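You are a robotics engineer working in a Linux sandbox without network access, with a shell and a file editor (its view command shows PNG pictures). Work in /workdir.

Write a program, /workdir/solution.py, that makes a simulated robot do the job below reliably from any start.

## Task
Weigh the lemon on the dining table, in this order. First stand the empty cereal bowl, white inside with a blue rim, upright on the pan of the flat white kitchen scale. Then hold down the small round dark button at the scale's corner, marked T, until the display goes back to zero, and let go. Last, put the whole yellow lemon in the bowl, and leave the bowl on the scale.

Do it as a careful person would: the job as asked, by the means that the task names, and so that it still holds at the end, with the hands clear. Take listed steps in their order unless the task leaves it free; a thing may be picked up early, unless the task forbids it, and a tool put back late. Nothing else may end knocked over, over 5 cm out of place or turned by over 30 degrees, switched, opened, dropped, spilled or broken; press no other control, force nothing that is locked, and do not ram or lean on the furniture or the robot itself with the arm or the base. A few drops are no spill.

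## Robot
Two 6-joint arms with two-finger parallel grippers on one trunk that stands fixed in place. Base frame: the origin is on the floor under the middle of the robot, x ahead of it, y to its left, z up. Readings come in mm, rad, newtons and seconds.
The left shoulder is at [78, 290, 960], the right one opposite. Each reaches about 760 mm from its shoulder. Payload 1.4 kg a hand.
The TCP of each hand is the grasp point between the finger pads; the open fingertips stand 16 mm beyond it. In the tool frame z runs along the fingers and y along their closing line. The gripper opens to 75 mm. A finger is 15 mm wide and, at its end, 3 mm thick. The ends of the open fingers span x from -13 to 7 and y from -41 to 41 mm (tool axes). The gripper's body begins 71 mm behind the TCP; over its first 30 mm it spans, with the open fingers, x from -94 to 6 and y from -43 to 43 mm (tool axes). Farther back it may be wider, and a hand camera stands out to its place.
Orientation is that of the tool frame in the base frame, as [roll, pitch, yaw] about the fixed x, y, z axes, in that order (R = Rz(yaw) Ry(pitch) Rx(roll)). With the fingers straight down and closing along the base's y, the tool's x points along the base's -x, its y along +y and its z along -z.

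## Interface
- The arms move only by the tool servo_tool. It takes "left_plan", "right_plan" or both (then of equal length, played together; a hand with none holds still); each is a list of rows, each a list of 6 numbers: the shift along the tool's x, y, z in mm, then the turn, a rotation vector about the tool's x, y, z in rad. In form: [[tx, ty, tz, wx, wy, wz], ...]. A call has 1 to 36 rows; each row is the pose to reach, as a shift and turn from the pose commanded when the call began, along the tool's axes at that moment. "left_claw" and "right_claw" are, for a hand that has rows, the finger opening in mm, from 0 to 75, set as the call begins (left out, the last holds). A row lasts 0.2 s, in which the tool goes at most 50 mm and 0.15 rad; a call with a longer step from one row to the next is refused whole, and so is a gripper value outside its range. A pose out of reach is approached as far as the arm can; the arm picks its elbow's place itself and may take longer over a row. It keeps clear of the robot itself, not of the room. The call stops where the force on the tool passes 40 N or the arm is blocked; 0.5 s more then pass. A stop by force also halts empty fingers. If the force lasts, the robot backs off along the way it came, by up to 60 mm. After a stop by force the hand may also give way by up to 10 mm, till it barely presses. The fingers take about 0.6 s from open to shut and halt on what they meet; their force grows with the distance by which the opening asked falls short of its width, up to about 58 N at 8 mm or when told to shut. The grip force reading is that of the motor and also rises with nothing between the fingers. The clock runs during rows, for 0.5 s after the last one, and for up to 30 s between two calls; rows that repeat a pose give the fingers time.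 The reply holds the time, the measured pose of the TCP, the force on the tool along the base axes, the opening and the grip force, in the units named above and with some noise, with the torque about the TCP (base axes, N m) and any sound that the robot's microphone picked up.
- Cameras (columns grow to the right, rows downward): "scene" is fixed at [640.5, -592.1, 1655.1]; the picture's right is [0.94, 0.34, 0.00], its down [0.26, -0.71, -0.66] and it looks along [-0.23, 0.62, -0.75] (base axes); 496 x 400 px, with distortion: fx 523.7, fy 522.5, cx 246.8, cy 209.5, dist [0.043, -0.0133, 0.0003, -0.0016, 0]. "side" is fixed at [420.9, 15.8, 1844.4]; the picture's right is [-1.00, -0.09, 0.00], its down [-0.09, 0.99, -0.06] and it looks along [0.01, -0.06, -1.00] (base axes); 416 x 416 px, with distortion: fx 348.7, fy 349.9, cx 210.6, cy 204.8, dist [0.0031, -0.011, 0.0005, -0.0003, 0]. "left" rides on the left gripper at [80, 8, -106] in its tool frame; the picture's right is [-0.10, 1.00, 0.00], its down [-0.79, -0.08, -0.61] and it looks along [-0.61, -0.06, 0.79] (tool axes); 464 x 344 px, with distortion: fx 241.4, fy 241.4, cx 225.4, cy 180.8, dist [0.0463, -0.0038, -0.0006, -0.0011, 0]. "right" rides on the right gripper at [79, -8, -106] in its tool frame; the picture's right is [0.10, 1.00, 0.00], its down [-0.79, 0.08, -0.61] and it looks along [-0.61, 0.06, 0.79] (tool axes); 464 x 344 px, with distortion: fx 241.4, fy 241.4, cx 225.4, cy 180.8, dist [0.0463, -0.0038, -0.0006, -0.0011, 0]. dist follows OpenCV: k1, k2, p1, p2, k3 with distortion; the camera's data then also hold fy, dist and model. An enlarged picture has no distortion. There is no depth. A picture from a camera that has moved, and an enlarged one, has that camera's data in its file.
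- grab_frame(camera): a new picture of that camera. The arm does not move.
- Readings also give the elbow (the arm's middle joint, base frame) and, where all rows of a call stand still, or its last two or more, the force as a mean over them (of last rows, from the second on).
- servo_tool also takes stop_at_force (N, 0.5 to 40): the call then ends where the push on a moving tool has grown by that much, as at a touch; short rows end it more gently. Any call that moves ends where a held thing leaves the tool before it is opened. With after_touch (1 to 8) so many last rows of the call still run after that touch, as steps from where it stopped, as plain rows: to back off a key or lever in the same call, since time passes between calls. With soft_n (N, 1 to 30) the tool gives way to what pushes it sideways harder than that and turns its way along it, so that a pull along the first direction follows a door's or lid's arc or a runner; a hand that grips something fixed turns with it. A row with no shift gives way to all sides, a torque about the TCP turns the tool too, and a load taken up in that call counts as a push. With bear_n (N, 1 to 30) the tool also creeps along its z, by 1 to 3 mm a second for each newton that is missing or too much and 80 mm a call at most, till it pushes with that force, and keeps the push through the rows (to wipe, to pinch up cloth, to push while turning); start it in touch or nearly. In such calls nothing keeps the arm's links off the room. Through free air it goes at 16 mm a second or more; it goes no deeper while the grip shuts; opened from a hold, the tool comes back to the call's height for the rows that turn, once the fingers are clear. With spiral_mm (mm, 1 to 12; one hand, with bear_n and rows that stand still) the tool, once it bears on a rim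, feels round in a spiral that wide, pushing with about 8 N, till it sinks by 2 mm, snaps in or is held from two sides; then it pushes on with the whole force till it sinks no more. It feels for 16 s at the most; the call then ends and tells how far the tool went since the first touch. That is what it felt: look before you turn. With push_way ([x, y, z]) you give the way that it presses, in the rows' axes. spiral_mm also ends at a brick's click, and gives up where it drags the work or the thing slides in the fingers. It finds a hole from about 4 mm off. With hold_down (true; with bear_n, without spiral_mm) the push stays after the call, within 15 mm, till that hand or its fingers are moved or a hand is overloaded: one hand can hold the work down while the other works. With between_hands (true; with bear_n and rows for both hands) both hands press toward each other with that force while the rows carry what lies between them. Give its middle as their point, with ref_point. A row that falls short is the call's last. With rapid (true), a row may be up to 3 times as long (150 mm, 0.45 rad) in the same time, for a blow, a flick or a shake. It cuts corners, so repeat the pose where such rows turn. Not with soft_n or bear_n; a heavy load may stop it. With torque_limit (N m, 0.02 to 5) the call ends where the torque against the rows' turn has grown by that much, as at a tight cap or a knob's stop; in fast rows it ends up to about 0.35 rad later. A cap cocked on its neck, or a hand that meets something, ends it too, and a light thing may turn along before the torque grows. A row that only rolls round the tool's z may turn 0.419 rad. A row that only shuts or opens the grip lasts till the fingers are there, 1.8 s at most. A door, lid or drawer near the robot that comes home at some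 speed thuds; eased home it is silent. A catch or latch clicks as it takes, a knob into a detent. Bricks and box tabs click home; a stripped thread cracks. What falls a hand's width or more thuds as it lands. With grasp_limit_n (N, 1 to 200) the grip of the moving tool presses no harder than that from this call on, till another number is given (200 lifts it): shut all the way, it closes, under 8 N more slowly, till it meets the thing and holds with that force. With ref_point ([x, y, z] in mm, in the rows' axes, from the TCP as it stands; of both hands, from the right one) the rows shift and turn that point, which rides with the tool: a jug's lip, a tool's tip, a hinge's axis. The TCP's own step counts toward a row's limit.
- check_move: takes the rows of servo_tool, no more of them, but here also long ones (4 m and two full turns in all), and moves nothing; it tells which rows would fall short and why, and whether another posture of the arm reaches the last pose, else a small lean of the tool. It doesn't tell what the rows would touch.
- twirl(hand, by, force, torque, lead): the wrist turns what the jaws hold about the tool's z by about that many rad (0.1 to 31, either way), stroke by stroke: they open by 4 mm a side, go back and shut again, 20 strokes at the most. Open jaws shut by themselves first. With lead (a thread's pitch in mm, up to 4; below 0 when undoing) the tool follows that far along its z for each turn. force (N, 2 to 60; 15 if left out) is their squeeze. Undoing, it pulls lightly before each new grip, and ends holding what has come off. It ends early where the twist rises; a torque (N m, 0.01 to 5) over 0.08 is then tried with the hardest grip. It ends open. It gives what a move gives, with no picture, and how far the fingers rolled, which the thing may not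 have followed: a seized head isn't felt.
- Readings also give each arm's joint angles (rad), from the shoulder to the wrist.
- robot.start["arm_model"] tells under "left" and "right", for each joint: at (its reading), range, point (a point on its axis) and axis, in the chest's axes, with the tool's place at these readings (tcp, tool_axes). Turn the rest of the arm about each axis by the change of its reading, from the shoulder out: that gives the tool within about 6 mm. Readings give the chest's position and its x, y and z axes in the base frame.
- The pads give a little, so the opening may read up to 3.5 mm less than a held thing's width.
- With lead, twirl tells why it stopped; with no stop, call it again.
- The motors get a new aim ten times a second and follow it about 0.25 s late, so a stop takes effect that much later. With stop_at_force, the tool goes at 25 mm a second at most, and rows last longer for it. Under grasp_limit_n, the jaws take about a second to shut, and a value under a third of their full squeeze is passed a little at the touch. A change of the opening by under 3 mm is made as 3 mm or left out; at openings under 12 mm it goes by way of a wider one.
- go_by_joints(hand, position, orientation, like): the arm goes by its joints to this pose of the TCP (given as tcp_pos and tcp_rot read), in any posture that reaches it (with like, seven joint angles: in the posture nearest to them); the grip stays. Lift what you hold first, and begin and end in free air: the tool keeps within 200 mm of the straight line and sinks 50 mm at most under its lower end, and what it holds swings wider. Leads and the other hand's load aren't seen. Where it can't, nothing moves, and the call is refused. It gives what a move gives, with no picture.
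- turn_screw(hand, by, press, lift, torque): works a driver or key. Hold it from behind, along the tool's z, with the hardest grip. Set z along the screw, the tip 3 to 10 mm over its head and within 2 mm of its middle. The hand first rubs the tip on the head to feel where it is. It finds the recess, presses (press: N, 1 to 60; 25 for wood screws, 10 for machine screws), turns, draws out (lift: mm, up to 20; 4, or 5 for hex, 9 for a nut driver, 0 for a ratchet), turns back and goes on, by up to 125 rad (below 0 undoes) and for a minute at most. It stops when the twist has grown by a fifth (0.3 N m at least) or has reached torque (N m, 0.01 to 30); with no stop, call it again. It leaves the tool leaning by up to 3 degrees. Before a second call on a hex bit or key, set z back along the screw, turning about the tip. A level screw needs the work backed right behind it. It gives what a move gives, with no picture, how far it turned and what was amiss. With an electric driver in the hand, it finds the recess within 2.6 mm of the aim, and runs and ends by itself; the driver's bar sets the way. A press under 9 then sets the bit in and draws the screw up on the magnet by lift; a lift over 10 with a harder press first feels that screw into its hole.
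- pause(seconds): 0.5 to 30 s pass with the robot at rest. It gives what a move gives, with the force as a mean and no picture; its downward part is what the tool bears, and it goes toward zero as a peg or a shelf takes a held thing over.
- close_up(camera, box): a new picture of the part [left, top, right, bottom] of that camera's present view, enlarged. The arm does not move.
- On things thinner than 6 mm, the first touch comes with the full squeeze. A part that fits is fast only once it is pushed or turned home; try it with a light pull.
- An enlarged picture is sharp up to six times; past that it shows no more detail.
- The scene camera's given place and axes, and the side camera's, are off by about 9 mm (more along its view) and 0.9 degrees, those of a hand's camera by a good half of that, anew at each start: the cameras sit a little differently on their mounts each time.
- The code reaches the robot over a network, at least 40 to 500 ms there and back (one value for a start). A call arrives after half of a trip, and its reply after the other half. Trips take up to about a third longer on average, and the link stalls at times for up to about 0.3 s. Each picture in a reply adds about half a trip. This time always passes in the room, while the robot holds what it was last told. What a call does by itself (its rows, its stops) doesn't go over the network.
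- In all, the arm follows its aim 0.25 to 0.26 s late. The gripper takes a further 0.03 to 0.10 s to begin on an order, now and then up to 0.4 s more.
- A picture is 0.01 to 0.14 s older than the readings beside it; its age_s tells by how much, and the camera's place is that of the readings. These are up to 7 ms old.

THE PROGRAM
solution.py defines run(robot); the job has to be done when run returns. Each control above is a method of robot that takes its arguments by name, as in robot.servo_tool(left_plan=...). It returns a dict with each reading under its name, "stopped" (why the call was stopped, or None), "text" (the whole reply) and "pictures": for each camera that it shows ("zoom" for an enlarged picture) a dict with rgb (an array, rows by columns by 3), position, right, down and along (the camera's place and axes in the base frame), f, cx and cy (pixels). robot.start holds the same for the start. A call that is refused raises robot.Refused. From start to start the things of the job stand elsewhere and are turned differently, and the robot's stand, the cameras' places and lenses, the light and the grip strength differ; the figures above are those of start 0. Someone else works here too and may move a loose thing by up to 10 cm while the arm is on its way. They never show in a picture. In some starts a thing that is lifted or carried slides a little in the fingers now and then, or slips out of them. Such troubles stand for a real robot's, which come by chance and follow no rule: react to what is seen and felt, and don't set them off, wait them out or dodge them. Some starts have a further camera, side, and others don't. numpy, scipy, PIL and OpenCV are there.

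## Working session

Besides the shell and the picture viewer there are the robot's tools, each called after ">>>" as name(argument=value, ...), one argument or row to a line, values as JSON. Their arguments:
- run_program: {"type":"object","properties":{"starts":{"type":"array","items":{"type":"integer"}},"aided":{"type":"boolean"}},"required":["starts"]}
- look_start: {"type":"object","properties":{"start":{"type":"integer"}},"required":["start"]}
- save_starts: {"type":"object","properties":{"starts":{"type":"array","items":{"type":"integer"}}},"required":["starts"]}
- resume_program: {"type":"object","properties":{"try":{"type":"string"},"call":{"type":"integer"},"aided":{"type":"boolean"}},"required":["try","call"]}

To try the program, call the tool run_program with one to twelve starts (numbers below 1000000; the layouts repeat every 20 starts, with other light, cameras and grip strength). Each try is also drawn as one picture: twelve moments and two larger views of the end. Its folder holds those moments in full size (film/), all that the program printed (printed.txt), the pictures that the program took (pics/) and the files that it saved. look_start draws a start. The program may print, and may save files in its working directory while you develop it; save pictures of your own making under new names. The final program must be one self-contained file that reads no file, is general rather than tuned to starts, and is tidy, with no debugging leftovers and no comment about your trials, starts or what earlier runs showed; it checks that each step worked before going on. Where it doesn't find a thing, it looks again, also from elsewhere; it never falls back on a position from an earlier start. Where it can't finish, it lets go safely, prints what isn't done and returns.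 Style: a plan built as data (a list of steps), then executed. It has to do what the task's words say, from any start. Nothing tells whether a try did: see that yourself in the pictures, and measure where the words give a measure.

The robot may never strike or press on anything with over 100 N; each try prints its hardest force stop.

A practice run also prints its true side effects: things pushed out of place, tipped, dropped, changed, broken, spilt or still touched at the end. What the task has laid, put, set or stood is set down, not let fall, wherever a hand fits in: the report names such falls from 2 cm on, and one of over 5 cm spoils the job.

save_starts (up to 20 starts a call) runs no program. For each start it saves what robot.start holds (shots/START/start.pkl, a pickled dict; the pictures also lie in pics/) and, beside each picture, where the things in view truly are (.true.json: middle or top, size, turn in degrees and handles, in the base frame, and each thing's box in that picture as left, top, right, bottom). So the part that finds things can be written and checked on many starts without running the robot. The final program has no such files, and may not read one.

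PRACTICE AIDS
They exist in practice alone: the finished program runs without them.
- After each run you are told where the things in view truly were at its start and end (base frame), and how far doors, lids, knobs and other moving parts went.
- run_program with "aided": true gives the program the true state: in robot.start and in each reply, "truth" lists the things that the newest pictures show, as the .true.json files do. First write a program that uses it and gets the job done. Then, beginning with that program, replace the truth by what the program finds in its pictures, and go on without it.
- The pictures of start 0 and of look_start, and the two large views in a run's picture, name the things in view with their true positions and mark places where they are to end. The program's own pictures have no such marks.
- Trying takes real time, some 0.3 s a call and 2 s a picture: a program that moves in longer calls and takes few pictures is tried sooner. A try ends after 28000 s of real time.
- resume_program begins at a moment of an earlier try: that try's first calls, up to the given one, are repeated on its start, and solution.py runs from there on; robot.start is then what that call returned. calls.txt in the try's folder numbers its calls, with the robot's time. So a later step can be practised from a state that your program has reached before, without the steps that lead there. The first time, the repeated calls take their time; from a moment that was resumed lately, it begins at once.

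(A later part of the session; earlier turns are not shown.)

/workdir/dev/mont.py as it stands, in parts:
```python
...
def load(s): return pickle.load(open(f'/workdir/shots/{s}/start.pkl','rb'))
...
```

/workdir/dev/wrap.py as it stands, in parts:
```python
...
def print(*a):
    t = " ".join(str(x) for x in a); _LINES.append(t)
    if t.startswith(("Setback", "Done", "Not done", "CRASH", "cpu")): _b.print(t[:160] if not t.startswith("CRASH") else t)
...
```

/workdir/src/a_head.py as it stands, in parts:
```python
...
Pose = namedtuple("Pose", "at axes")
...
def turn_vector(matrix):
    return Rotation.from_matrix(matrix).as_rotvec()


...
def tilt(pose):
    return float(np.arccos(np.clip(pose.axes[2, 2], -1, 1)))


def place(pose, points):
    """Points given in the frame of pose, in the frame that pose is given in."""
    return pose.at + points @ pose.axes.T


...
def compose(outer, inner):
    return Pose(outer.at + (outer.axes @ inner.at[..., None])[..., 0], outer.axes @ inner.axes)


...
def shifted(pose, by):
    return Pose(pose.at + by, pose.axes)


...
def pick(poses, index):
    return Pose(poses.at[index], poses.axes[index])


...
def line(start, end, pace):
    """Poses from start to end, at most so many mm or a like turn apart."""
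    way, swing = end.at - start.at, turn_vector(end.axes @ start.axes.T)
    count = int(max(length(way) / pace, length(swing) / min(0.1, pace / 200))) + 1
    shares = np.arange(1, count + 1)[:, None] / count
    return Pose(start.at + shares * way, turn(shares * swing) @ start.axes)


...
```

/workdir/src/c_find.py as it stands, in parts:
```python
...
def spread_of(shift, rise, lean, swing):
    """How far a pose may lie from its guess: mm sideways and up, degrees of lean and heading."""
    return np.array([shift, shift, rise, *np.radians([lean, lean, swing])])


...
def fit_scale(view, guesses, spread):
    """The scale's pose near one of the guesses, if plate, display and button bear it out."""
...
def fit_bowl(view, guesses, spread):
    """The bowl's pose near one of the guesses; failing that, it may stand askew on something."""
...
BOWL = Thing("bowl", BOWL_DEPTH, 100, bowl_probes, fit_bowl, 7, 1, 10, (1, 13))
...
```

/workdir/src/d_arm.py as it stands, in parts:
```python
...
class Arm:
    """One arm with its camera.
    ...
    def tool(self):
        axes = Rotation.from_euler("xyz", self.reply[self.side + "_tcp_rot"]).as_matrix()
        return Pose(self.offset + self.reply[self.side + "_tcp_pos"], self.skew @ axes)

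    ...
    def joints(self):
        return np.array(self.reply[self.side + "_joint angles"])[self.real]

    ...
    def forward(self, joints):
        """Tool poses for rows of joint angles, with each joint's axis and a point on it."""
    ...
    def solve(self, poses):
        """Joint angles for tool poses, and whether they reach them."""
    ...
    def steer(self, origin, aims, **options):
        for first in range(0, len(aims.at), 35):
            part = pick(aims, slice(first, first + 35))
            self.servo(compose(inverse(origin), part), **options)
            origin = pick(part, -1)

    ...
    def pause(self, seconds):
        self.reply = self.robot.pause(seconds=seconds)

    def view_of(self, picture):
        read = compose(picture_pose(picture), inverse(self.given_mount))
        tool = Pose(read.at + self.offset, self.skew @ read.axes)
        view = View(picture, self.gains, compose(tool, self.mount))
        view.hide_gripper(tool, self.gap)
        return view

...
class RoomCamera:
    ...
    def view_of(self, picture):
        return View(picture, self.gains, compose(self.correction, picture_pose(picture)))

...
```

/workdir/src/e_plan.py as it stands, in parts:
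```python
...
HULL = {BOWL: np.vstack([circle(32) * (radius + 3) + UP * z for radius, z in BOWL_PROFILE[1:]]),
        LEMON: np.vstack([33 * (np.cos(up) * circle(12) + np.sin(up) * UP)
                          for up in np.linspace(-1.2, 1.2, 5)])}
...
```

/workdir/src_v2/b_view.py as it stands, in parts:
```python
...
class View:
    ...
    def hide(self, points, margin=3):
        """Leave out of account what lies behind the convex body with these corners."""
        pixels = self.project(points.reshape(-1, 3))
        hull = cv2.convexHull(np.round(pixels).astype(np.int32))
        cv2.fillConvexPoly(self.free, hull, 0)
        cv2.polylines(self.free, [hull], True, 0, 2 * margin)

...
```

```bash
cd /workdir && python - <<'E'
import pickle,numpy as np,glob
from scipy.spatial.transform import Rotation as R
np.set_printoptions(precision=2,suppress=True,linewidth=200)
rows=[]
for run in sorted(glob.glob('runs/01[0-7]_start*')):
    try: L=pickle.load(open(run+'/log.pkl','rb'))
    except Exception as e: continue
    last={s:L[0][2] for s in('left','right')}
    for n,(name,kw,r) in enumerate(L):
        if name!='servo_tool' or 'refused' in r: 
            continue
        s='left' if 'left_plan' in kw else 'right'
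        p=last[s]; row=np.array(kw[s+'_plan'][-1])
        A=R.from_euler('xyz',p[s+'_tcp_rot']); at=np.array(p[s+'_tcp_pos'])+A.apply(row[:3]); B=A*R.from_rotvec(row[3:])
        e=np.array(r[s+'_tcp_pos'])-at; a=np.degrees((R.from_euler('xyz',r[s+'_tcp_rot'])*B.inv()).magnitude())
        rows.append((np.linalg.norm(e),a,run[5:],n,e,np.array(r[s+'_joint angles'])[[0,1,3,4,5,6]],np.array(r[s+'_ft_force']),np.array(r[s+'_torque']),np.linalg.norm(row[:3]), 'reach' in r['text']))
        last={'left':r,'right':r}
rows.sort(key=lambda x:-x[0])
print(len(rows))
for x in rows[:25]: print(f"{x[0]:.0f} {x[1]:.1f}",*x[2:])
print()
rows.sort(key=lambda x:x[5][2])
for x in rows[:25]: print(f"{x[0]:.0f} {x[1]:.1f}",*x[2:])
E
ls runs/017_start119 runs/017_start119/film; cat runs/017_start119/printed.txt | tail
```

```text
3815
94 6.3 010_start5 26 [  7.7  -83.88  42.45] [ 0.55  0.83  1.21  0.54  1.31 -1.31] [-1.8 -0.1  0.5] [-0.04  0.02  0.02] 259.1949597777071 False
94 15.2 010_start8 25 [ 34.5  -78.87  38.2 ] [ 0.48  0.98  0.91  0.85  1.58 -1.58] [-0.7  0.6  0.3] [-0.01  0.    0.01] 196.2381411734455 False
67 12.1 017_start119 89 [-21.53   9.11  62.26] [-0.22  0.02  1.62  1.5   1.63  0.05] [4.9 0.6 3.9] [-0.07  0.05  0.03] 416.61741814663975 False
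58 10.0 014_start88 74 [-23.86  18.93 -49.25] [ 0.71  0.75  1.75  0.01  1.65 -1.65] [-1.7  2.4  2. ] [-0.03  0.04 -0.07] 61.279713307144156 False
57 10.0 014_start88 67 [ 30.95 -23.61  41.97] [ 0.71  0.76  1.75  0.01  1.64 -1.64] [-0.7  0.3  8.6] [-0.04  0.1  -0.04] 61.2797044633865 False
52 8.3 012_start63 52 [-19.84 -17.85 -44.3 ] [0.57 1.03 1.16 0.51 1.5  1.31] [-1.9 -0.7  2. ] [-0.01 -0.03 -0.03] 54.5373972956897 False
51 8.4 012_start63 45 [24.33 23.11 38.61] [0.57 1.03 1.17 0.5  1.51 1.31] [-4.1 -2.   8.1] [0.03 0.01 0.04] 54.53739729568968 False
51 12.3 017_start119 86 [ 45.46 -17.9   14.5 ] [0.39 1.15 0.43 1.31 1.52 1.68] [-12.3   4.7  -4.1] [-0.54 -1.36  0.05] 71.00009823889388 False
50 8.4 016_start88 56 [ 28.44 -20.02  36.36] [ 0.71  0.84  1.5   0.36  1.63 -1.63] [-1.3  0.4  9.1] [-0.09  0.14 -0.03] 53.87285277911887 False
50 8.1 016_start85 58 [-19.69 -17.21 -42.92] [0.59 1.06 1.04 0.64 1.55 1.4 ] [0.8 0.2 3. ] [-0.03  0.07  0.  ] 53.27539725152369 False
50 7.8 017_start123 60 [-19.4  -17.84 -42.8 ] [0.58 1.05 1.09 0.56 1.55 1.16] [1.9 1.5 2.4] [-0.03 -0.03 -0.01] 53.01599444862678 False
50 8.5 016_start88 63 [-22.04  18.09 -41.24] [ 0.71  0.84  1.5   0.36  1.64 -1.64] [ 4.3 -3.5  1.9] [0.06 0.12 0.07] 53.87285969536177 False
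50 7.6 013_start103 58 [-19.34 -17.56 -42.31] [0.58 1.06 1.06 0.58 1.52 1.12] [1.9 0.8 2.8] [-0.06  0.01 -0.01] 52.51437361425835 False
49 7.8 017_start123 53 [23.6  22.36 36.72] [0.58 1.06 1.08 0.57 1.55 1.16] [-2.  -2.7  7.4] [0.08 0.08 0.06] 53.01598795808579 False
49 7.8 016_start85 51 [23.66 21.7  36.69] [0.59 1.06 1.05 0.64 1.55 1.4 ] [ 0.6 -0.1  7.6] [-0.04  0.06 -0.01] 53.27539111810386 False
49 7.5 013_start103 51 [23.66 21.47 36.64] [0.58 1.07 1.05 0.59 1.53 1.12] [-3.9 -2.6  8.6] [ 0.06 -0.06 -0.01] 52.51436720394469 False
48 7.7 017_start125 61 [-17.8  -17.08 -41.33] [0.6  1.09 0.97 0.67 1.56 1.2 ] [0.7 1.4 1.3] [-0.05  0.03  0.01] 51.77835423713602 False
48 7.2 010_start11 26 [21.66 -9.5  41.25] [ 0.58  1.04  0.77  0.84  1.46 -1.7 ] [3.9 1.6 0.6] [-0.03  0.02  0.02] 191.37792870655474 False
47 7.7 017_start125 57 [22.47 21.48 35.4 ] [0.6  1.09 0.98 0.67 1.56 1.2 ] [-1.6 -1.   7.7] [ 0.02  0.   -0.04] 51.778348271263596 False
47 7.6 012_start72 58 [25.18 19.83 34.49] [0.49 0.94 1.31 0.46 1.51 1.16] [ 0.7  0.2 11.1] [0.   0.04 0.02] 49.71660544933622 False
47 7.5 012_start72 65 [-21.3  -15.33 -39.08] [0.49 0.94 1.32 0.46 1.5  1.16] [-3.8 -2.3  2.8] [ 0.04 -0.03 -0.06] 49.71661170790449 False
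46 7.5 010_start5 95 [-17.79 -17.42 -39.21] [0.6  1.09 0.97 0.68 1.56 1.24] [-5.5 -4.1  0.4] [ 0.02  0.01 -0.01] 52.32210354171783 False
46 7.4 017_start112 57 [-20.51 -15.97 -38.02] [0.5  0.95 1.28 0.49 1.54 1.05] [1.4 0.8 2.9] [-0.07  0.01 -0.04] 48.54063669937014 False
46 7.2 010_start5 43 [15.14  9.44 42.29] [ 0.66  1.18  0.54  0.93  1.28 -1.48] [10.3  7.3  0.1] [-0.05  0.08 -0.01] 113.54041150643496 False
45 7.4 017_start112 50 [24.23 19.37 32.58] [0.5  0.95 1.29 0.49 1.55 1.05] [-2.6 -0.9  9.3] [ 0.   -0.05  0.01] 48.54063060924276 False

21 0.6 011_start54 141 [  3.   -0.9 -20.8] [ 0.48  1.34  0.27  0.85  1.58 -0.09] [ 3.  -1.2 -2.2] [ 0.04 -0.04  0.03] 70.99999999999993 True
16 2.1 011_start54 80 [ 4.38 -3.06 14.59] [ 0.47  1.25  0.35  0.85  1.57 -0.1 ] [ 4.6 -1.1  0. ] [ 0.06  0.11 -0.06] 7.01542153728896 False
7 1.6 011_start54 77 [-5.52 -0.46 -4.31] [ 0.47  1.27  0.36  0.88  1.56 -0.1 ] [ 8.1 -3.4 -2.8] [ 0.04  0.1  -0.09] 132.65568082575794 False
24 1.0 011_start52 71 [-14.6    5.74  18.17] [ 0.14  1.3   0.37  1.56  1.63 -0.17] [ 8.6 -2.3 -1.6] [0.   0.07 0.01] 51.23786460348631 True
51 12.3 017_start119 86 [ 45.46 -17.9   14.5 ] [0.39 1.15 0.43 1.31 1.52 1.68] [-12.3   4.7  -4.1] [-0.54 -1.36  0.05] 71.00009823889388 False
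20 1.6 011_start52 25 [ 6.65 -2.89 18.89] [ 0.58  1.26  0.43  1.11  1.47 -1.68] [-10.7  -7.1  -2.4] [-0.07  0.06 -0.06] 223.923826001165 False
2 2.3 011_start52 69 [-0.13 -0.94  1.67] [ 0.14  1.2   0.43  1.55  1.63 -0.17] [ 9.2 -1.3 -0.4] [-0.03  0.06  0.03] 9.23485786607838 True
9 0.5 011_start52 68 [-4.33 -0.64 -8.13] [ 0.14  1.23  0.43  1.55  1.63 -0.17] [11.2 -1.   0.1] [-0.04  0.05  0.01] 9.80918597412846 True
15 2.8 010_start0 32 [ 8.06 -8.44  9.59] [ 0.57  1.26  0.44  1.14  1.45 -1.77] [ 4.9  2.7 -2.8] [-0.17  0.12 -0.04] 264.14804692307416 False
19 1.8 010_start8 49 [ 5.68 -0.78 17.63] [ 0.59  1.24  0.46  1.06  1.34 -1.32] [ 5.2  3.6 -1.1] [-0.12  0.28  0.  ] 196.53593567610883 False
5 0.7 011_start54 136 [ 0.74 -0.56 -5.27] [ 0.48  1.34  0.46  0.71  1.58 -0.09] [ 8.6 -4.3 -2.1] [0.06 0.04 0.05] 73.31705164884734 False
10 0.2 011_start52 67 [-6.83 -0.34 -7.03] [ 0.14  1.21  0.47  1.54  1.63 -0.17] [ 9.6 -1.9  0.5] [-0.02  0.09  0.02] 22.596689332903832 True
5 0.4 011_start54 138 [ 1.74 -1.36  4.83] [ 0.48  1.31  0.48  0.7   1.58 -0.08] [ 2.7 -1.3  0. ] [0.02 0.04 0.02] 3.847970805561954 False
15 1.7 011_start54 133 [-0.29 -1.95 14.5 ] [ 0.47  1.18  0.48  0.81  1.56 -0.1 ] [ 2.2 -0.6  1.4] [ 0.01 -0.02 -0.09] 132.08648991697802 False
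12 1.3 010_start5 44 [ 2.6  1.7 11.8] [ 0.66  1.17  0.51  0.93  1.28 -1.48] [4.1 3.2 0.9] [-0.01  0.03 -0.02] 0.0 False
20 1.5 013_start100 26 [ 5.2  -1.92 19.08] [ 0.59  1.21  0.53  1.    1.33 -1.29] [-6.6 -5.4 -3.2] [-0.03  0.15  0.07] 253.88410843201888 False
46 7.2 010_start5 43 [15.14  9.44 42.29] [ 0.66  1.18  0.54  0.93  1.28 -1.48] [10.3  7.3  0.1] [-0.05  0.08 -0.01] 113.54041150643496 False
1 0.3 017_start8 29 [-0.66  0.67  0.15] [ 0.16  1.23  0.55  0.98  1.29 -1.35] [ 0.3  0.  -4.7] [-0.03  0.18 -0.04] 21.923941816883254 False
14 1.9 010_start11 96 [ 1.32 -2.34 13.59] [0.4  1.13 0.56 0.84 1.58 0.03] [-13.1   6.8  -2.3] [-0.05 -0.11 -0.07] 119.42102831662599 False
11 0.0 010_start11 102 [  0.6   0.3 -11.4] [0.41 1.17 0.56 0.83 1.6  0.06] [-2.1  1.2 -1.9] [-0.03 -0.05 -0.01] 71.00000000000014 False
2 0.5 012_start72 89 [ 0.91 -1.3   0.25] [ 0.42  1.27  0.56  0.8   1.58 -0.05] [ 1.4 -1.2  0.2] [ 0.12  0.05 -0.03] 75.49799105439158 False
20 2.1 012_start60 24 [ 7.8  -5.74 17.39] [ 0.57  1.2   0.56  1.06  1.46 -1.76] [-3.2 -1.4 -1.7] [-0.13  0.12 -0.02] 242.54682206282706 False
4 0.3 011_start54 137 [-1.86  0.14 -3.37] [ 0.48  1.28  0.58  0.64  1.58 -0.08] [-10.6   5.7  -1.7] [-0.03 -0.1  -0.01] 5.349261878773904 False
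23 2.2 017_start8 28 [ -9.05  -0.84 -20.65] [ 0.16  1.25  0.58  0.97  1.29 -1.35] [-0.5 -0.3 -5.1] [-0.05  0.2  -0.04] 32.43485593569032 False
3 0.1 011_start54 139 [-0.96  1.24  2.13] [ 0.48  1.28  0.6   0.61  1.58 -0.09] [-14.    7.    0.3] [-0.04 -0.06  0.07] 15.986159518530563 False
runs/017_start119:
calls.txt
detail.txt
film
film.png
log.pkl
pics
printed.txt
solution.py

runs/017_start119/film:
00_0s.png
01_7s.png
02_15s.png
03_30s.png
04_48s.png
05_70s.png
06_82s.png
07_100s.png
08_124s.png
09_160s.png
10_178s.png
11_200s.png
Done: the lemon is being weighed.
cpu 10.7 calls 118
```

```bash
cd /workdir && sed -n 78,92p runs/017_start119/calls.txt | cut -c1-160; cat > solution.py <<'E'
def run(robot):
    r = robot.start
    print(r["left_tcp_pos"], r["left_tcp_rot"], r["left_joint angles"], r["left_torque"])
    for i in range(3):
        r = robot.pause(seconds=0.7)
        print(r["left_tcp_pos"], r["left_tcp_rot"], r["left_joint angles"], r["left_ft_force"], r["left_torque"])
        robot.grab_frame(camera="left")
    robot.grab_frame(camera="scene")
E
```

```text
78 124.3 s servo_tool
79 127.4 s servo_tool
80 127.6 s grab_frame
81 127.9 s grab_frame
82 130.6 s servo_tool
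83 131.7 s servo_tool
84 133.2 s servo_tool
85 135.5 s servo_tool
86 137.6 s servo_tool
87 137.8 s grab_frame
88 138.2 s grab_frame
89 144.4 s servo_tool
90 150.3 s servo_tool
91 151.4 s servo_tool
92 151.6 s grab_frame
```

>>> resume_program(
  try="017_start119",
  call=86,
  aided=true,
)

```text
start 119: the program ran to its end; ended at 143 s after 7 calls; force stops 0; side effects: none; picture: runs/018_start119/film.png
truly, at the start (base frame, mm): cereal bowl middle [593.0, -250.0, 781.0], turned 115.0 degrees; kitchen scale pan top [518.0, 60.0, 768.0], turned -90.0 degrees; kitchen scale tare button middle [414.0, 5.0, 769.0], slid to -0.0 (shut 0.0, open 2.0); lemon middle [388.0, 193.0, 777.0]; kitchen scale middle [500.0, 60.0, 759.0], turned -90.0 degrees
truly, at the end (base frame, mm): cereal bowl middle [521.0, 64.0, 799.0], turned 143.0 degrees; kitchen scale pan top [518.0, 60.0, 768.0], turned -90.0 degrees; kitchen scale tare button middle [414.0, 5.0, 769.0], slid to -0.0 (shut 0.0, open 2.0); lemon middle [522.0, 62.0, 802.0]; kitchen scale middle [500.0, 60.0, 759.0], turned -90.0 degrees; juice glass middle [776.0, 168.0, 793.0], turned 180.0 degrees; citrus press middle [916.0, 4.0, 935.0], turned 88.0 degrees; sponge middle [790.0, 278.0, 766.0]; bean cup middle [773.0, -270.0, 785.0], turned -120.0 degrees; slate mat middle [607.0, 426.0, 753.0], turned 178.0 degrees; orange half middle [924.0, 214.0, 777.0], turned 180.0 degrees; citrus press ram middle [941.0, 3.0, 1049.0], slid to -0.0 (shut 0.0, open 85.0)
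truly, parts that move: kitchen scale tare button slides from 0 (shut) to 2 (open) mm: -0 at the start, -0 to 2 on the way, -0 at the end; citrus press ram slides from 0 (shut) to 85 (open) mm: -0 at the start, -0 to -0 on the way, -0 at the end
[569.7, 34.8, 898.0] [-2.889, -0.073, -1.864] [0.389, 1.15, 0.0, 0.426, 1.306, 1.524, 1.682] [-0.55, -1.37, 0.04]
[564.9, 36.6, 884.8] [-2.92, -0.071, -1.862] [0.391, 1.147, 0.0, 0.478, 1.288, 1.524, 1.682] [-31.1, 12.5, -10.5] [-0.53, -1.45, 0.04]
[564.4, 37.0, 883.4] [-2.923, -0.07, -1.862] [0.389, 1.147, 0.0, 0.482, 1.288, 1.524, 1.682] [-34.0, 13.6, -12.3] [-0.55, -1.47, 0.02]
[564.4, 37.1, 883.2] [-2.923, -0.07, -1.861] [0.389, 1.147, 0.0, 0.482, 1.288, 1.524, 1.682] [-34.6, 13.6, -11.7] [-0.54, -1.45, 0.0]
```

View /workdir/runs/018_start119/film.png

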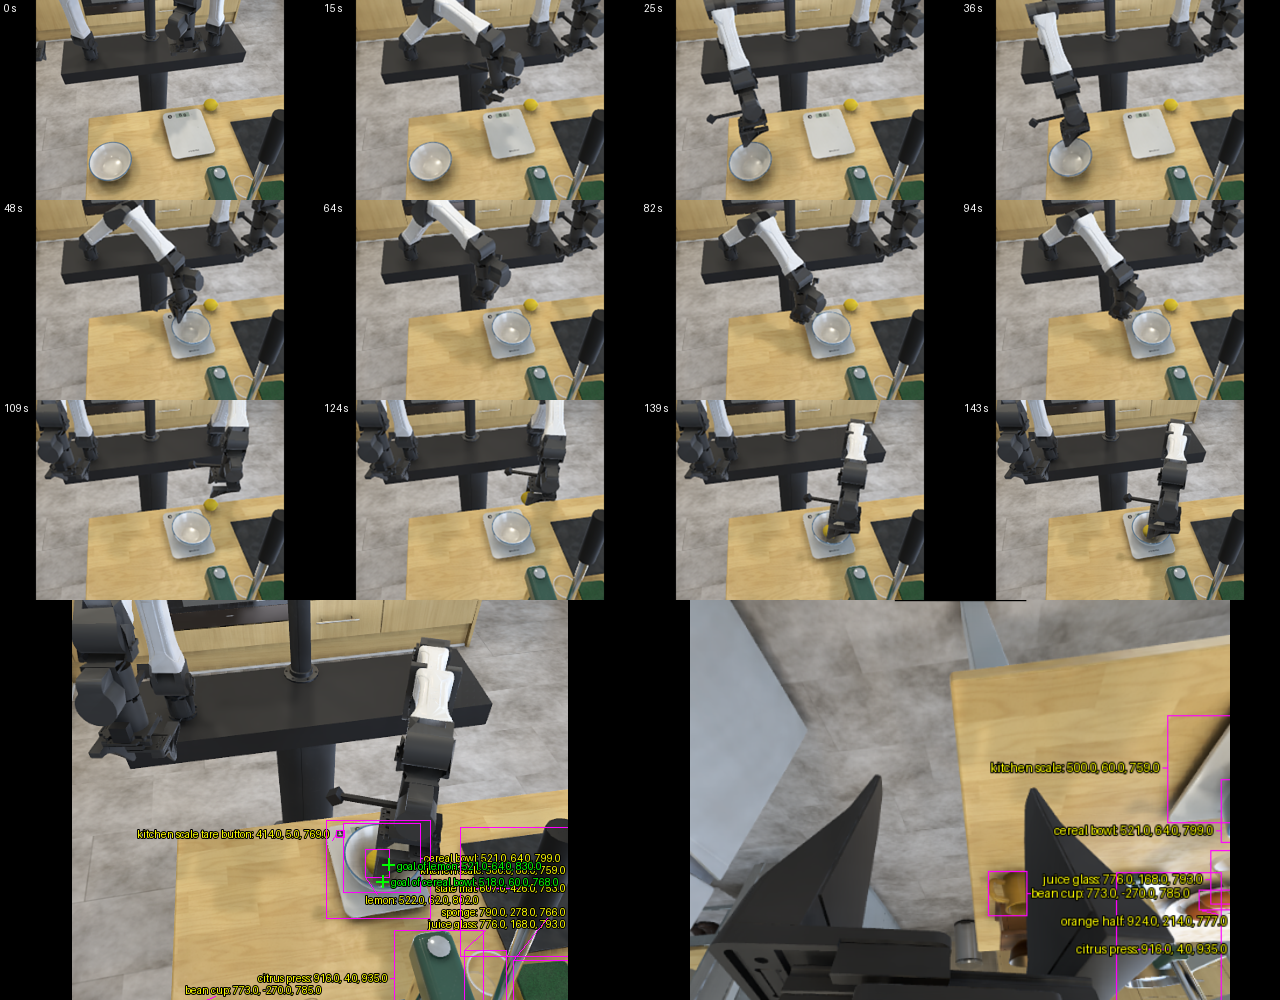

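```bash
cd /workdir && ls runs/018_start119/pics runs/018_start119/film
```

```text
runs/018_start119/film:
00_0s.png
01_15s.png
02_25s.png
03_36s.png
04_48s.png
05_64s.png
06_82s.png
07_94s.png
08_109s.png
09_124s.png
10_139s.png
11_143s.png

runs/018_start119/pics:
110_left.json
110_left.png
112_left.json
112_left.png
114_left.json
114_left.png
115_scene.json
115_scene.png
```

```bash
cd /workdir && python - <<'E'
import pickle,sys,cv2,numpy as np
sys.path.insert(0,'dev')
from mont import *
L=pickle.load(open('runs/017_start119/log.pkl','rb'))
P=L[0][2]['pictures']
for c,p in P.items(): print(c,p['position'],p['along'],p['right'])
a=cv2.imread('runs/018_start119/pics/115_scene.png')[...,::-1]
ims=[P['scene']['rgb'],P['side']['rgb'],L[5][2]['pictures']['side']['rgb'],a]
ims=[cv2.resize(np.ascontiguousarray(i),None,fx=1.5,fy=1.5,interpolation=cv2.INTER_CUBIC) for i in ims]
H=max(i.shape[0] for i in ims);W=max(i.shape[1] for i in ims)
out=np.zeros((2*H,2*W,3),np.uint8)
for k,i in enumerate(ims): out[k//2*H:k//2*H+i.shape[0],k%2*W:k%2*W+i.shape[1]]=i
cv2.imwrite('dev/show.png',out[...,::-1])
E
```

```text
scene [1020.7 -161.2 1607.5] [-0.643   0.1142 -0.7573] [0.1748 0.9846 0.    ]
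right [ 166.  -483.6 1130.7] [ 0.6123  0.0556 -0.7886] [-0.0966  0.9953 -0.0048]
left [ 182.2   83.3 1109.3] [ 0.6127 -0.0698 -0.7872] [ 0.0992  0.995  -0.011 ]
side [ 431.5  -43.6 1842.3] [-0.0501 -0.1098 -0.9927] [-0.9098  0.4151  0.    ]
```

View /workdir/dev/show.png

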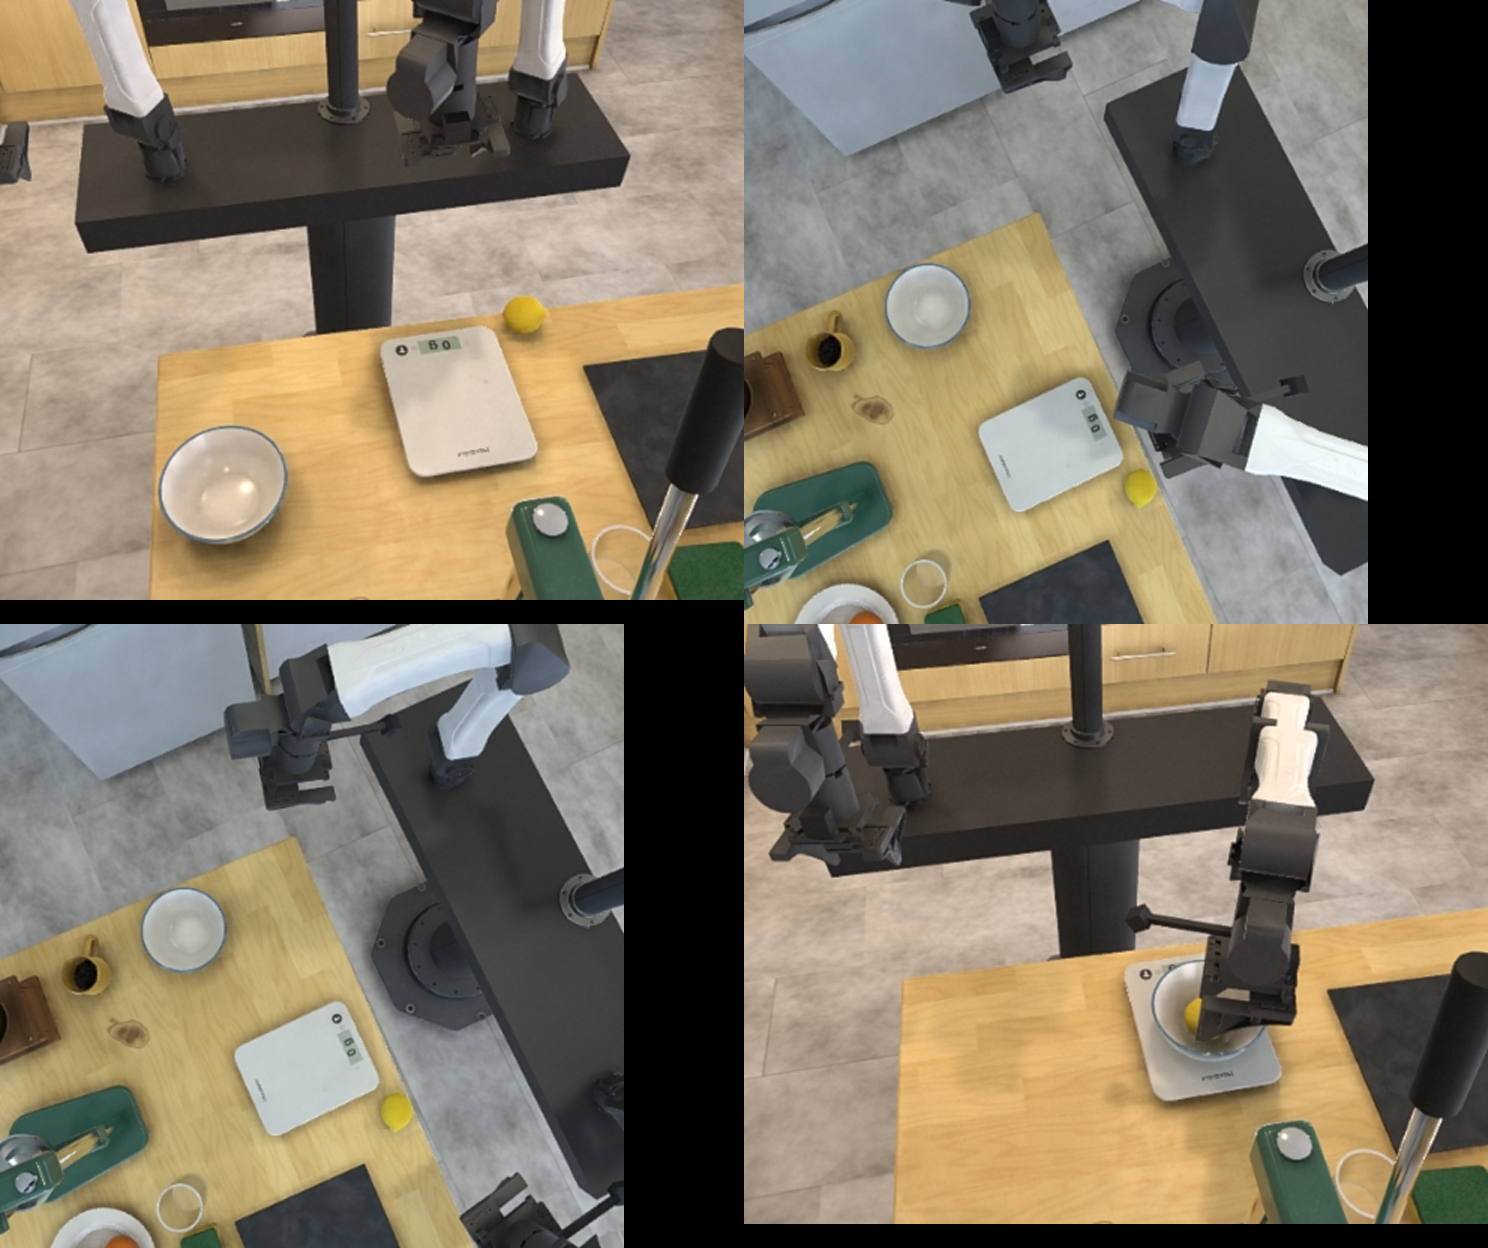

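```bash
cd /workdir && cat src/[a-z]_*.py > /tmp/sol.py && python - <<'E'
import pickle,sys,cv2,numpy as np
sys.path.insert(0,'/tmp')
from sol import *
np.set_printoptions(precision=2,suppress=True,linewidth=200)
L=pickle.load(open('runs/017_start119/log.pkl','rb'))
class Rb: start=L[0][2]
a=Arm(Rb,'left')
def tq(q,F,T):
    tool,(sp,),(pv,)=a.forward(np.array([q]))
    print('tcp',tool.at[0]); 
    return np.cross(sp,(tool.at[0]-pv)/1000)@np.array(F)+sp@np.array(T), pv
for n in (78,79,82,83,84,85,86,89):
    r=L[n][2]; q=np.array(r['left_joint angles'])[a.real]
    t,pv=tq(q,r['left_ft_force'],r['left_torque']); print(n,q,t,r['left_ft_force'],r['left_torque'])
t,pv=tq([0.389, 1.147,  0.482, 1.288, 1.524, 1.682],[-34.6, 13.6, -11.7],[-0.54, -1.45, 0.0]); print(t); print(pv)
# target
r=L[85][2]; a.reply=r
tgt=compose(a.tool,Pose(np.array(L[86][1]['left_plan'][-1][:3]),np.eye(3)))
print(tgt.at,a.solve(tgt))
E
python - <<'E'
import cv2,numpy as np
ims=[cv2.imread(f'/workdir/runs/018_start119/pics/{n}_left.png') for n in (110,112,114)]
s=cv2.imread('/workdir/runs/018_start119/pics/115_scene.png')[60:330,220:420]
s=cv2.resize(s,None,fx=3,fy=3,interpolation=cv2.INTER_CUBIC)
l=np.vstack([cv2.resize(i,None,fx=1.18,fy=1.18) for i in (ims[0],ims[2])])
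h=min(len(s),len(l))
cv2.imwrite('/workdir/dev/show.png',np.hstack([l[:h],s[:h]]))
E
```

```text
tcp [428.29 145.62 880.97]
78 [0.26 0.48 1.63 0.97 1.52 1.57] [ 0.11  0.82  1.59  0.92  0.09 -0.14] [-3.9, 1.2, -1.5] [-0.02, -0.06, 0.05]
tcp [516.42  44.71 877.21]
79 [0.41 1.07 0.63 1.39 1.53 1.69] [ 0.7   2.24  3.39  3.15  0.06 -0.68] [-12.5, 5.6, -2.5] [-0.1, -0.12, -0.07]
tcp [520.21  51.03 824.13]
82 [0.4  1.11 0.77 1.24 1.53 1.7 ] [ 0.34  0.66  1.01  0.88 -0.1  -0.15] [-3.4, 1.1, -0.3] [-0.04, 0.05, 0.0]
tcp [524.01  53.03 821.14]
83 [0.39 1.11 0.78 1.22 1.52 1.69] [ 0.29  0.18  0.24  0.2  -0.11  0.04] [-0.9, -0.3, -0.1] [0.0, 0.03, 0.07]
tcp [523.7   52.02 812.94]
84 [0.39 1.11 0.8  1.19 1.52 1.69] [-0.29  0.25  0.29  0.22  0.1   0.01] [-0.5, 0.8, -0.2] [0.01, 0.03, 0.04]
tcp [524.44  52.63 812.04]
85 [0.39 1.12 0.8  1.18 1.52 1.68] [ 0.1  -1.   -0.98 -0.59 -0.06  0.14] [2.1, -1.4, 1.3] [0.08, -0.01, 0.03]
tcp [569.89  35.1  897.85]
86 [0.39 1.15 0.43 1.31 1.52 1.68] [ 0.81  1.62  2.05  1.82  0.01 -0.63] [-12.3, 4.7, -4.1] [-0.54, -1.36, 0.05]
tcp [ 282.22  356.77 1027.52]
89 [-0.22  0.02  1.62  1.5   1.63  0.05] [ 0.12 -0.42 -1.7  -0.95 -0.11  0.05] [4.9, 0.6, 3.9] [-0.07, 0.05, 0.03]
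tcp [564.7   37.23 883.33]
[ 2.23  7.7   8.92  7.72  0.12 -1.78]
[[  60.12  299.88  919.2 ]
 [  78.65  292.26  960.1 ]
 [ 301.22  200.85 1068.65]
 [ 530.7   106.69 1114.37]
 [ 581.65   85.82 1050.97]
 [ 552.58   95.98 1007.84]]
[524.24  52.8  883.4 ] (array([[0.39, 1.15, 0.44, 1.5 , 1.52, 1.68]]), array([ True]))
```

View /workdir/dev/show.png

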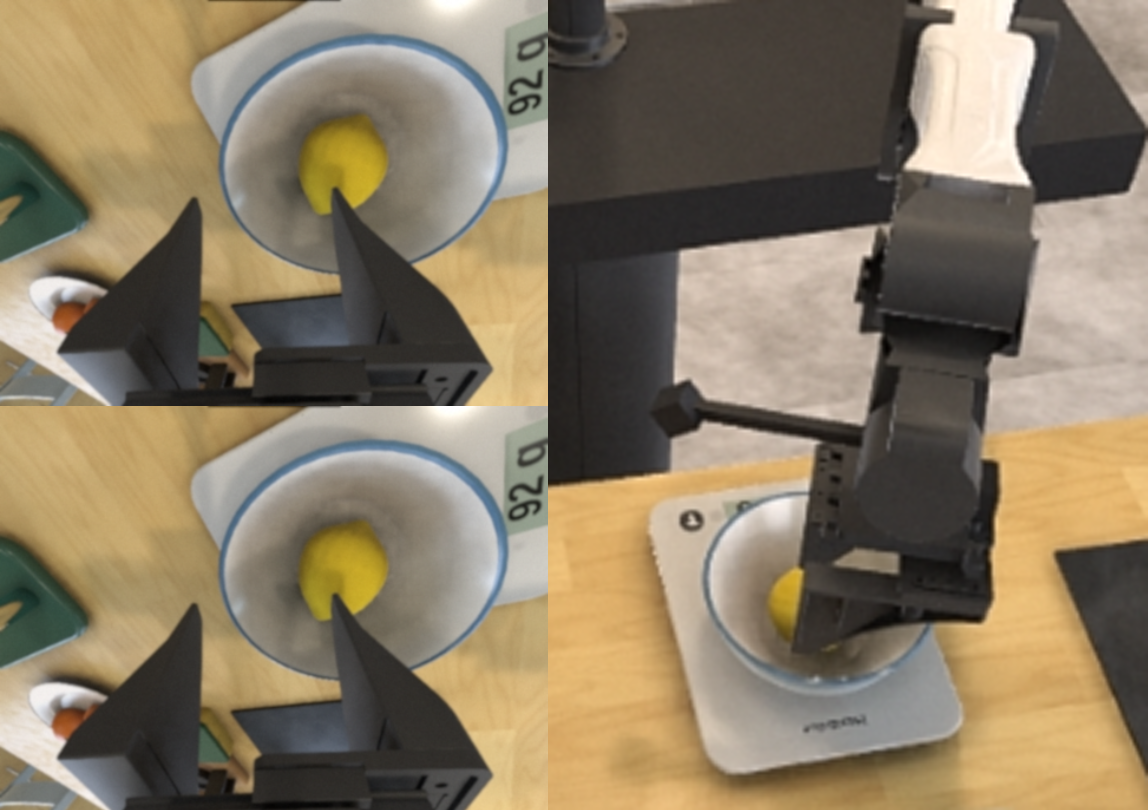

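```bash
cd /workdir && python - <<'E'
import pickle,sys,cv2,json,numpy as np
sys.path.insert(0,'/tmp')
from sol import *
np.set_printoptions(precision=1,suppress=True,linewidth=200)
L=pickle.load(open('runs/017_start119/log.pkl','rb'))
class Rb: start=L[0][2]
a=Arm(Rb,'left'); a.reply=L[86][2]
pics={n:L[n][2]['pictures']['left'] for n in (81,87,88)}
for n in (110,112,114):
    j=json.load(open(f'runs/018_start119/pics/{n}_left.json')); j['rgb']=np.ascontiguousarray(cv2.imread(f'runs/018_start119/pics/{n}_left.png')[...,::-1]); pics[n]=j
print({k:v for k,v in pics[110].items() if k!='rgb'})
bowl=Pose(np.array([521,64,827.]),np.eye(3)); scale=Pose(np.array([500,60,768.]),np.eye(3))
for n,p in pics.items():
    v=a.view_of(p)
    g=[shifted(bowl,np.array([x,0,z])) for x in (0,20,45) for z in (0,20,45)]
    b=fit_bowl(v,g,spread_of(30,30,12,1))
    v.hide(place(b,HULL[BOWL]))
    s=fit_scale(v,[shifted(scale,b.at-bowl.at)],spread_of(20,20,10,6))
    print(n,p.get('age_s'),np.array(p['position']),'bowl err',b.at-bowl.at,np.degrees(tilt(b)), 'scale', s and (s.at-scale.at, np.degrees(turn_vector(s.axes))))
E
```

```text
{'position': [513.8, -22.8, 990.4], 'right': [-0.9074, 0.3567, -0.222], 'down': [0.1814, 0.8092, 0.5589], 'along': [0.3789, 0.4669, -0.799], 'f': 241.4, 'cx': 225.4, 'cy': 180.8, 'fy': 241.4, 'dist': [0.0463, -0.0038, -0.0006, -0.0011, 0], 'model': 'radial', 'age_s': 0.037}
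81 0.029 [482.1 -22.  986. ] bowl err [ 5.6 -5.3 11.2] 4.0231269306647235 scale (array([ 7.5, -9.5,  8.4]), array([-3.2, -2.4,  2.7]))
87 0.041 [ 516.3  -23.9 1006.4] bowl err [ 28.4 -38.8  34. ] 56.897008625581265 scale (array([ 40.8, -20.2,  42.5]), array([-6.8, -7.5,  2.5]))
88 0.043 [ 516.6  -24.1 1003.4] bowl err [ 27.7 -11.6  39.1] 8.003034821459753 scale None
110 0.037 [513.8 -22.8 990.4] bowl err [12.1 -6.1 15.3] 4.214306016336637 scale None
112 0.041 [513.9 -22.8 990.4] bowl err [12.1 -6.2 15.4] 4.209252966734948 scale None
114 0.026 [513.9 -22.8 990.3] bowl err [12.1 -6.2 15.4] 4.189824151480917 scale None
```

```bash
cd /workdir && cat > solution.py <<'E'
def run(robot):
    def show(tag, r):
        print(tag, r["left_tcp_pos"], r["left_joint angles"], r["left_ft_force"], r["left_torque"], r["stopped"], [l for l in r["text"].splitlines() if "reach" in l])
    show("s", robot.start)
    for i in range(7):
        show(i, robot.servo_tool(left_plan=[[0.61, -0.44, -11.8, 0, 0, 0]] * 2))
    show("p", robot.pause(seconds=1.5))
    for i in range(4):
        show(i, robot.servo_tool(left_plan=[[-0.61, 0.44, 11.8, 0, 0, 0]] * 2))
    show("p", robot.pause(seconds=1.5))
E
```

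```text
(no output)
```

>>> resume_program(
  try="017_start119",
  call=85,
  aided=true,
)

```text
start 119: the program ran to its end; ended at 152 s after 13 calls; force stops 1, the hardest at 40 N; side effects: lemon is still touched; picture: runs/019_start119/film.png
truly, at the start (base frame, mm): cereal bowl middle [593.0, -250.0, 781.0], turned 115.0 degrees; kitchen scale pan top [518.0, 60.0, 768.0], turned -90.0 degrees; kitchen scale tare button middle [414.0, 5.0, 769.0], slid to -0.0 (shut 0.0, open 2.0); lemon middle [388.0, 193.0, 777.0]; kitchen scale middle [500.0, 60.0, 759.0], turned -90.0 degrees
truly, at the end (base frame, mm): cereal bowl middle [521.0, 64.0, 799.0], turned 143.0 degrees; kitchen scale pan top [518.0, 60.0, 768.0], turned -90.0 degrees; kitchen scale tare button middle [414.0, 5.0, 769.0], slid to -0.0 (shut 0.0, open 2.0); lemon middle [527.0, 61.0, 802.0]; kitchen scale middle [500.0, 60.0, 759.0], turned -90.0 degrees; juice glass middle [776.0, 168.0, 793.0], turned 180.0 degrees; citrus press middle [916.0, 4.0, 935.0], turned 88.0 degrees; sponge middle [790.0, 278.0, 766.0]; bean cup middle [773.0, -270.0, 785.0], turned -120.0 degrees; orange half middle [924.0, 214.0, 777.0], turned 180.0 degrees; slate mat middle [607.0, 426.0, 753.0], turned 178.0 degrees; citrus press ram middle [941.0, 3.0, 1049.0], slid to -0.0 (shut 0.0, open 85.0); fruit plate middle [958.0, 213.0, 761.0], turned 180.0 degrees
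truly, parts that move: kitchen scale tare button slides from 0 (shut) to 2 (open) mm: -0 at the start, -0 to 2 on the way, -0 at the end; citrus press ram slides from 0 (shut) to 85 (open) mm: -0 at the start, -0 to -0 on the way, -0 at the end
s [524.4, 52.6, 812.3] [0.391, 1.117, 0.0, 0.798, 1.183, 1.524, 1.684] [2.7, -1.4, 0.5] [0.04, -0.03, 0.02] None []
0 [522.9, 52.9, 819.5] [0.393, 1.112, 0.0, 0.778, 1.211, 1.524, 1.684] [-2.8, 1.3, -1.1] [0.02, -0.07, 0.05] None []
1 [523.5, 53.4, 830.5] [0.391, 1.107, 0.0, 0.745, 1.251, 1.524, 1.684] [1.4, -0.8, -1.0] [0.04, -0.06, 0.05] None []
2 [522.5, 53.8, 843.1] [0.391, 1.098, 0.0, 0.71, 1.295, 1.524, 1.682] [-4.3, 0.2, -0.4] [0.01, -0.05, 0.04] None []
3 [524.9, 52.8, 863.0] [0.391, 1.089, 0.0, 0.651, 1.344, 1.524, 1.682] [-8.0, 2.9, -1.5] [0.03, -0.07, 0.04] None []
4 [535.8, 48.2, 873.9] [0.391, 1.114, 0.0, 0.564, 1.363, 1.525, 1.684] [-11.1, 4.8, -2.4] [-0.16, -0.46, -0.02] None []
5 [561.5, 37.7, 893.1] [0.391, 1.131, 0.0, 0.473, 1.312, 1.524, 1.682] [-14.8, 5.5, -5.5] [-0.51, -1.18, 0.03] None []
6 [571.9, 32.8, 878.6] [0.393, 1.175, 0.0, 0.452, 1.265, 1.524, 1.684] [0.0, 0.0, -2.7] [-0.06, -0.11, 0.02] stopped in row 2 (left hand): the force on the tool passed its limit at 40 N (the readings are from after the stop); the commanded pose is now the measured one []
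p [568.6, 34.2, 880.9] [0.393, 1.175, 0.0, 0.44, 1.292, 1.524, 1.684] [5.8, -2.3, -1.2] [0.0, -0.07, 0.0] None []
0 [568.9, 34.1, 876.1] [0.391, 1.168, 0.0, 0.471, 1.265, 1.524, 1.684] [8.0, -3.8, 0.7] [0.02, 0.05, 0.01] None []
1 [571.6, 32.9, 874.2] [0.393, 1.166, 0.0, 0.487, 1.241, 1.524, 1.684] [-1.3, 1.1, 0.9] [0.07, 0.06, 0.01] None []
2 [575.8, 31.5, 857.4] [0.391, 1.187, 0.0, 0.515, 1.19, 1.524, 1.684] [8.6, -3.2, 1.4] [0.08, 0.05, 0.01] None []
3 [579.9, 30.1, 856.0] [0.391, 1.18, 0.0, 0.538, 1.154, 1.522, 1.684] [-3.9, 1.5, 0.2] [0.01, -0.04, 0.04] None []
p [579.8, 29.8, 855.9] [0.391, 1.182, 0.0, 0.536, 1.154, 1.522, 1.684] [-7.1, 3.2, -0.3] [-0.02, -0.03, 0.03] None []
```

```bash
cd /workdir && python - <<'E'
import pickle,sys,numpy as np
L=pickle.load(open('runs/017_start119/log.pkl','rb'))
s=L[0][2]
def plain(o):
    if isinstance(o,dict): return {k:plain(v) for k,v in o.items()}
    if isinstance(o,(list,tuple)): return [plain(v) for v in o]
    if isinstance(o,np.ndarray): return o.tolist()
    return o
base={k:plain(s[k]) for k in ('arm_model','chest position','chest axes')}
src=open('/tmp/sol.py').read()
src+=f'''
BASE={base!r}
np.set_printoptions(precision=2,suppress=True,linewidth=200)
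def run(robot):
    pic=robot.grab_frame(camera="left")["pictures"]
    class P:
        start={{**robot.start,**BASE,"pictures":pic}}
        servo_tool=robot.servo_tool; pause=robot.pause
    a=Arm(P,"left")
    def show(tag):
        r=a.reply; print(tag,a.tool.at,a.joints,r["left_ft_force"],r["left_torque"],"reach" in r["text"])
    def go(q,tag):
        global cur
        t=pick(a.forward(np.array([q]))[0],0)
        try: a.steer(cur,line(cur,t,12)); cur=t
        except Trouble as e: print(e); cur=a.tool
        show(tag)
    global cur
    cur=a.tool
    for yaw in (0.0,-0.3,0.2,0.6,0.39):
        go([a.joints[0],0.95,0.85,1.25,1.52,1.68],"in")
        go([yaw,0.95,0.85,1.25,1.52,1.68],"yaw")
        go([yaw,1.10,0.60,1.40,1.52,1.68],"a")
        go([yaw,1.15,0.44,1.50,1.52,1.68],"b")
    go([a.joints[0],0.95,0.85,1.25,1.52,1.68],"in")
'''
open('solution.py','w').write(src)
E
```

```text
(no output)
```

>>> resume_program(
  try="017_start119",
  call=79,
  aided=true,
)

```text
start 119: the program ran to its end; ended at 170 s after 22 calls; force stops 0; side effects: lemon is still touched; picture: runs/020_start119/film.png
truly, at the start (base frame, mm): cereal bowl middle [593.0, -250.0, 781.0], turned 115.0 degrees; kitchen scale pan top [518.0, 60.0, 768.0], turned -90.0 degrees; kitchen scale tare button middle [414.0, 5.0, 769.0], slid to -0.0 (shut 0.0, open 2.0); lemon middle [388.0, 193.0, 777.0]; kitchen scale middle [500.0, 60.0, 759.0], turned -90.0 degrees
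truly, at the end (base frame, mm): cereal bowl middle [521.0, 64.0, 799.0], turned 143.0 degrees; kitchen scale pan top [518.0, 60.0, 768.0], turned -90.0 degrees; kitchen scale tare button middle [414.0, 5.0, 769.0], slid to -0.0 (shut 0.0, open 2.0); lemon middle [525.0, 59.0, 869.0]; kitchen scale middle [500.0, 60.0, 759.0], turned -90.0 degrees; juice glass middle [776.0, 168.0, 793.0], turned 180.0 degrees; sponge middle [790.0, 278.0, 766.0]; citrus press middle [916.0, 4.0, 935.0], turned 88.0 degrees; slate mat middle [607.0, 426.0, 753.0], turned 178.0 degrees; bean cup middle [773.0, -270.0, 785.0], turned -120.0 degrees; orange half middle [924.0, 214.0, 777.0], turned 180.0 degrees
truly, parts that move: kitchen scale tare button slides from 0 (shut) to 2 (open) mm: -0 at the start, -0 to 2 on the way, -0 at the end; citrus press ram slides from 0 (shut) to 85 (open) mm: -0 at the start, -0 to -0 on the way, -0 at the end
in [507.5  48.8 873.5] [0.41 0.98 0.81 1.29 1.53 1.69] [12.0, -4.6, 0.6] [0.02, 0.05, 0.04] False
yaw [569.9 247.6 881.9] [0.01 0.94 0.85 1.27 1.53 1.68] [-10.3, -0.1, -3.0] [0.03, -0.09, -0.01] False
a [576.5 247.8 869. ] [0.   1.09 0.63 1.4  1.53 1.68] [-13.4, -1.2, -2.2] [0.0, -0.11, -0.03] False
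b [615.4 247.6 887.2] [0.   1.13 0.48 1.34 1.53 1.68] [-13.6, -0.3, -6.9] [0.02, -1.18, 0.02] False
in [564.9 247.1 867.3] [0.01 0.98 0.84 1.28 1.53 1.68] [14.6, 0.1, 0.5] [0.02, 0.04, -0.01] False
yaw [561.3 401.3 881.5] [-0.3   0.94  0.86  1.26  1.53  1.68] [-8.0, -2.1, -2.0] [0.03, -0.04, -0.03] False
a [568.7 403.8 872.2] [-0.3   1.07  0.65  1.39  1.54  1.68] [-10.3, -3.4, -2.6] [0.01, -0.08, 0.0] False
b [594.5 412.1 877.5] [-0.3   1.15  0.47  1.39  1.53  1.68] [-2.3, -0.8, -3.8] [0.23, -0.75, 0.02] False
in [560.8 400.6 865.4] [-0.3   0.99  0.82  1.29  1.53  1.68] [14.8, 4.4, -0.6] [-0.04, 0.05, -0.02] False
yaw [550.5 147.8 880.6] [0.2  0.94 0.87 1.25 1.52 1.69] [-8.4, 1.8, -1.8] [-0.04, -0.05, 0.04] False
a [559.9 145.6 870.4] [0.2  1.09 0.62 1.39 1.52 1.69] [-13.7, 3.4, -3.0] [-0.03, -0.13, -0.01] False
b [612.6 135.  904.2] [0.2  1.15 0.41 1.31 1.52 1.69] [-13.7, 3.3, -4.8] [-0.3, -1.58, 0.02] False
in [544.  148.9 865.3] [0.2  0.98 0.84 1.28 1.52 1.69] [13.6, -1.8, -1.0] [-0.07, 0.09, 0.0] False
yaw [453.3 -32.9 881.2] [0.6  0.95 0.83 1.27 1.52 1.69] [-0.3, 0.9, -0.6] [-0.03, 0.0, 0.02] False
a [472.6 -46.4 875.7] [0.6  1.11 0.56 1.37 1.52 1.69] [-8.5, 6.3, -2.2] [-0.34, -0.43, -0.03] False
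b [509.7 -71.  906.1] [0.6  1.15 0.41 1.28 1.52 1.69] [-12.7, 8.2, -6.3] [-0.99, -1.48, 0.03] False
in [449.1 -30.  862.1] [0.6  1.   0.82 1.28 1.52 1.69] [12.3, -7.3, -0.5] [0.03, 0.05, 0.01] False
yaw [512.7  56.3 881.5] [0.39 0.95 0.84 1.27 1.53 1.68] [1.2, -1.2, 0.0] [0.1, 0.06, -0.02] False
a [529.   49.8 869.8] [0.39 1.11 0.59 1.37 1.53 1.68] [-14.9, 5.4, -3.6] [-0.15, -0.4, -0.02] False
b [573.2  32.5 903.2] [0.39 1.14 0.42 1.29 1.53 1.68] [-1.0, -1.2, -3.6] [-0.58, -1.35, 0.09] False
in [506.7  59.  861.4] [0.39 0.99 0.84 1.28 1.53 1.68] [14.6, -5.7, -0.6] [0.05, 0.09, 0.0] False
```

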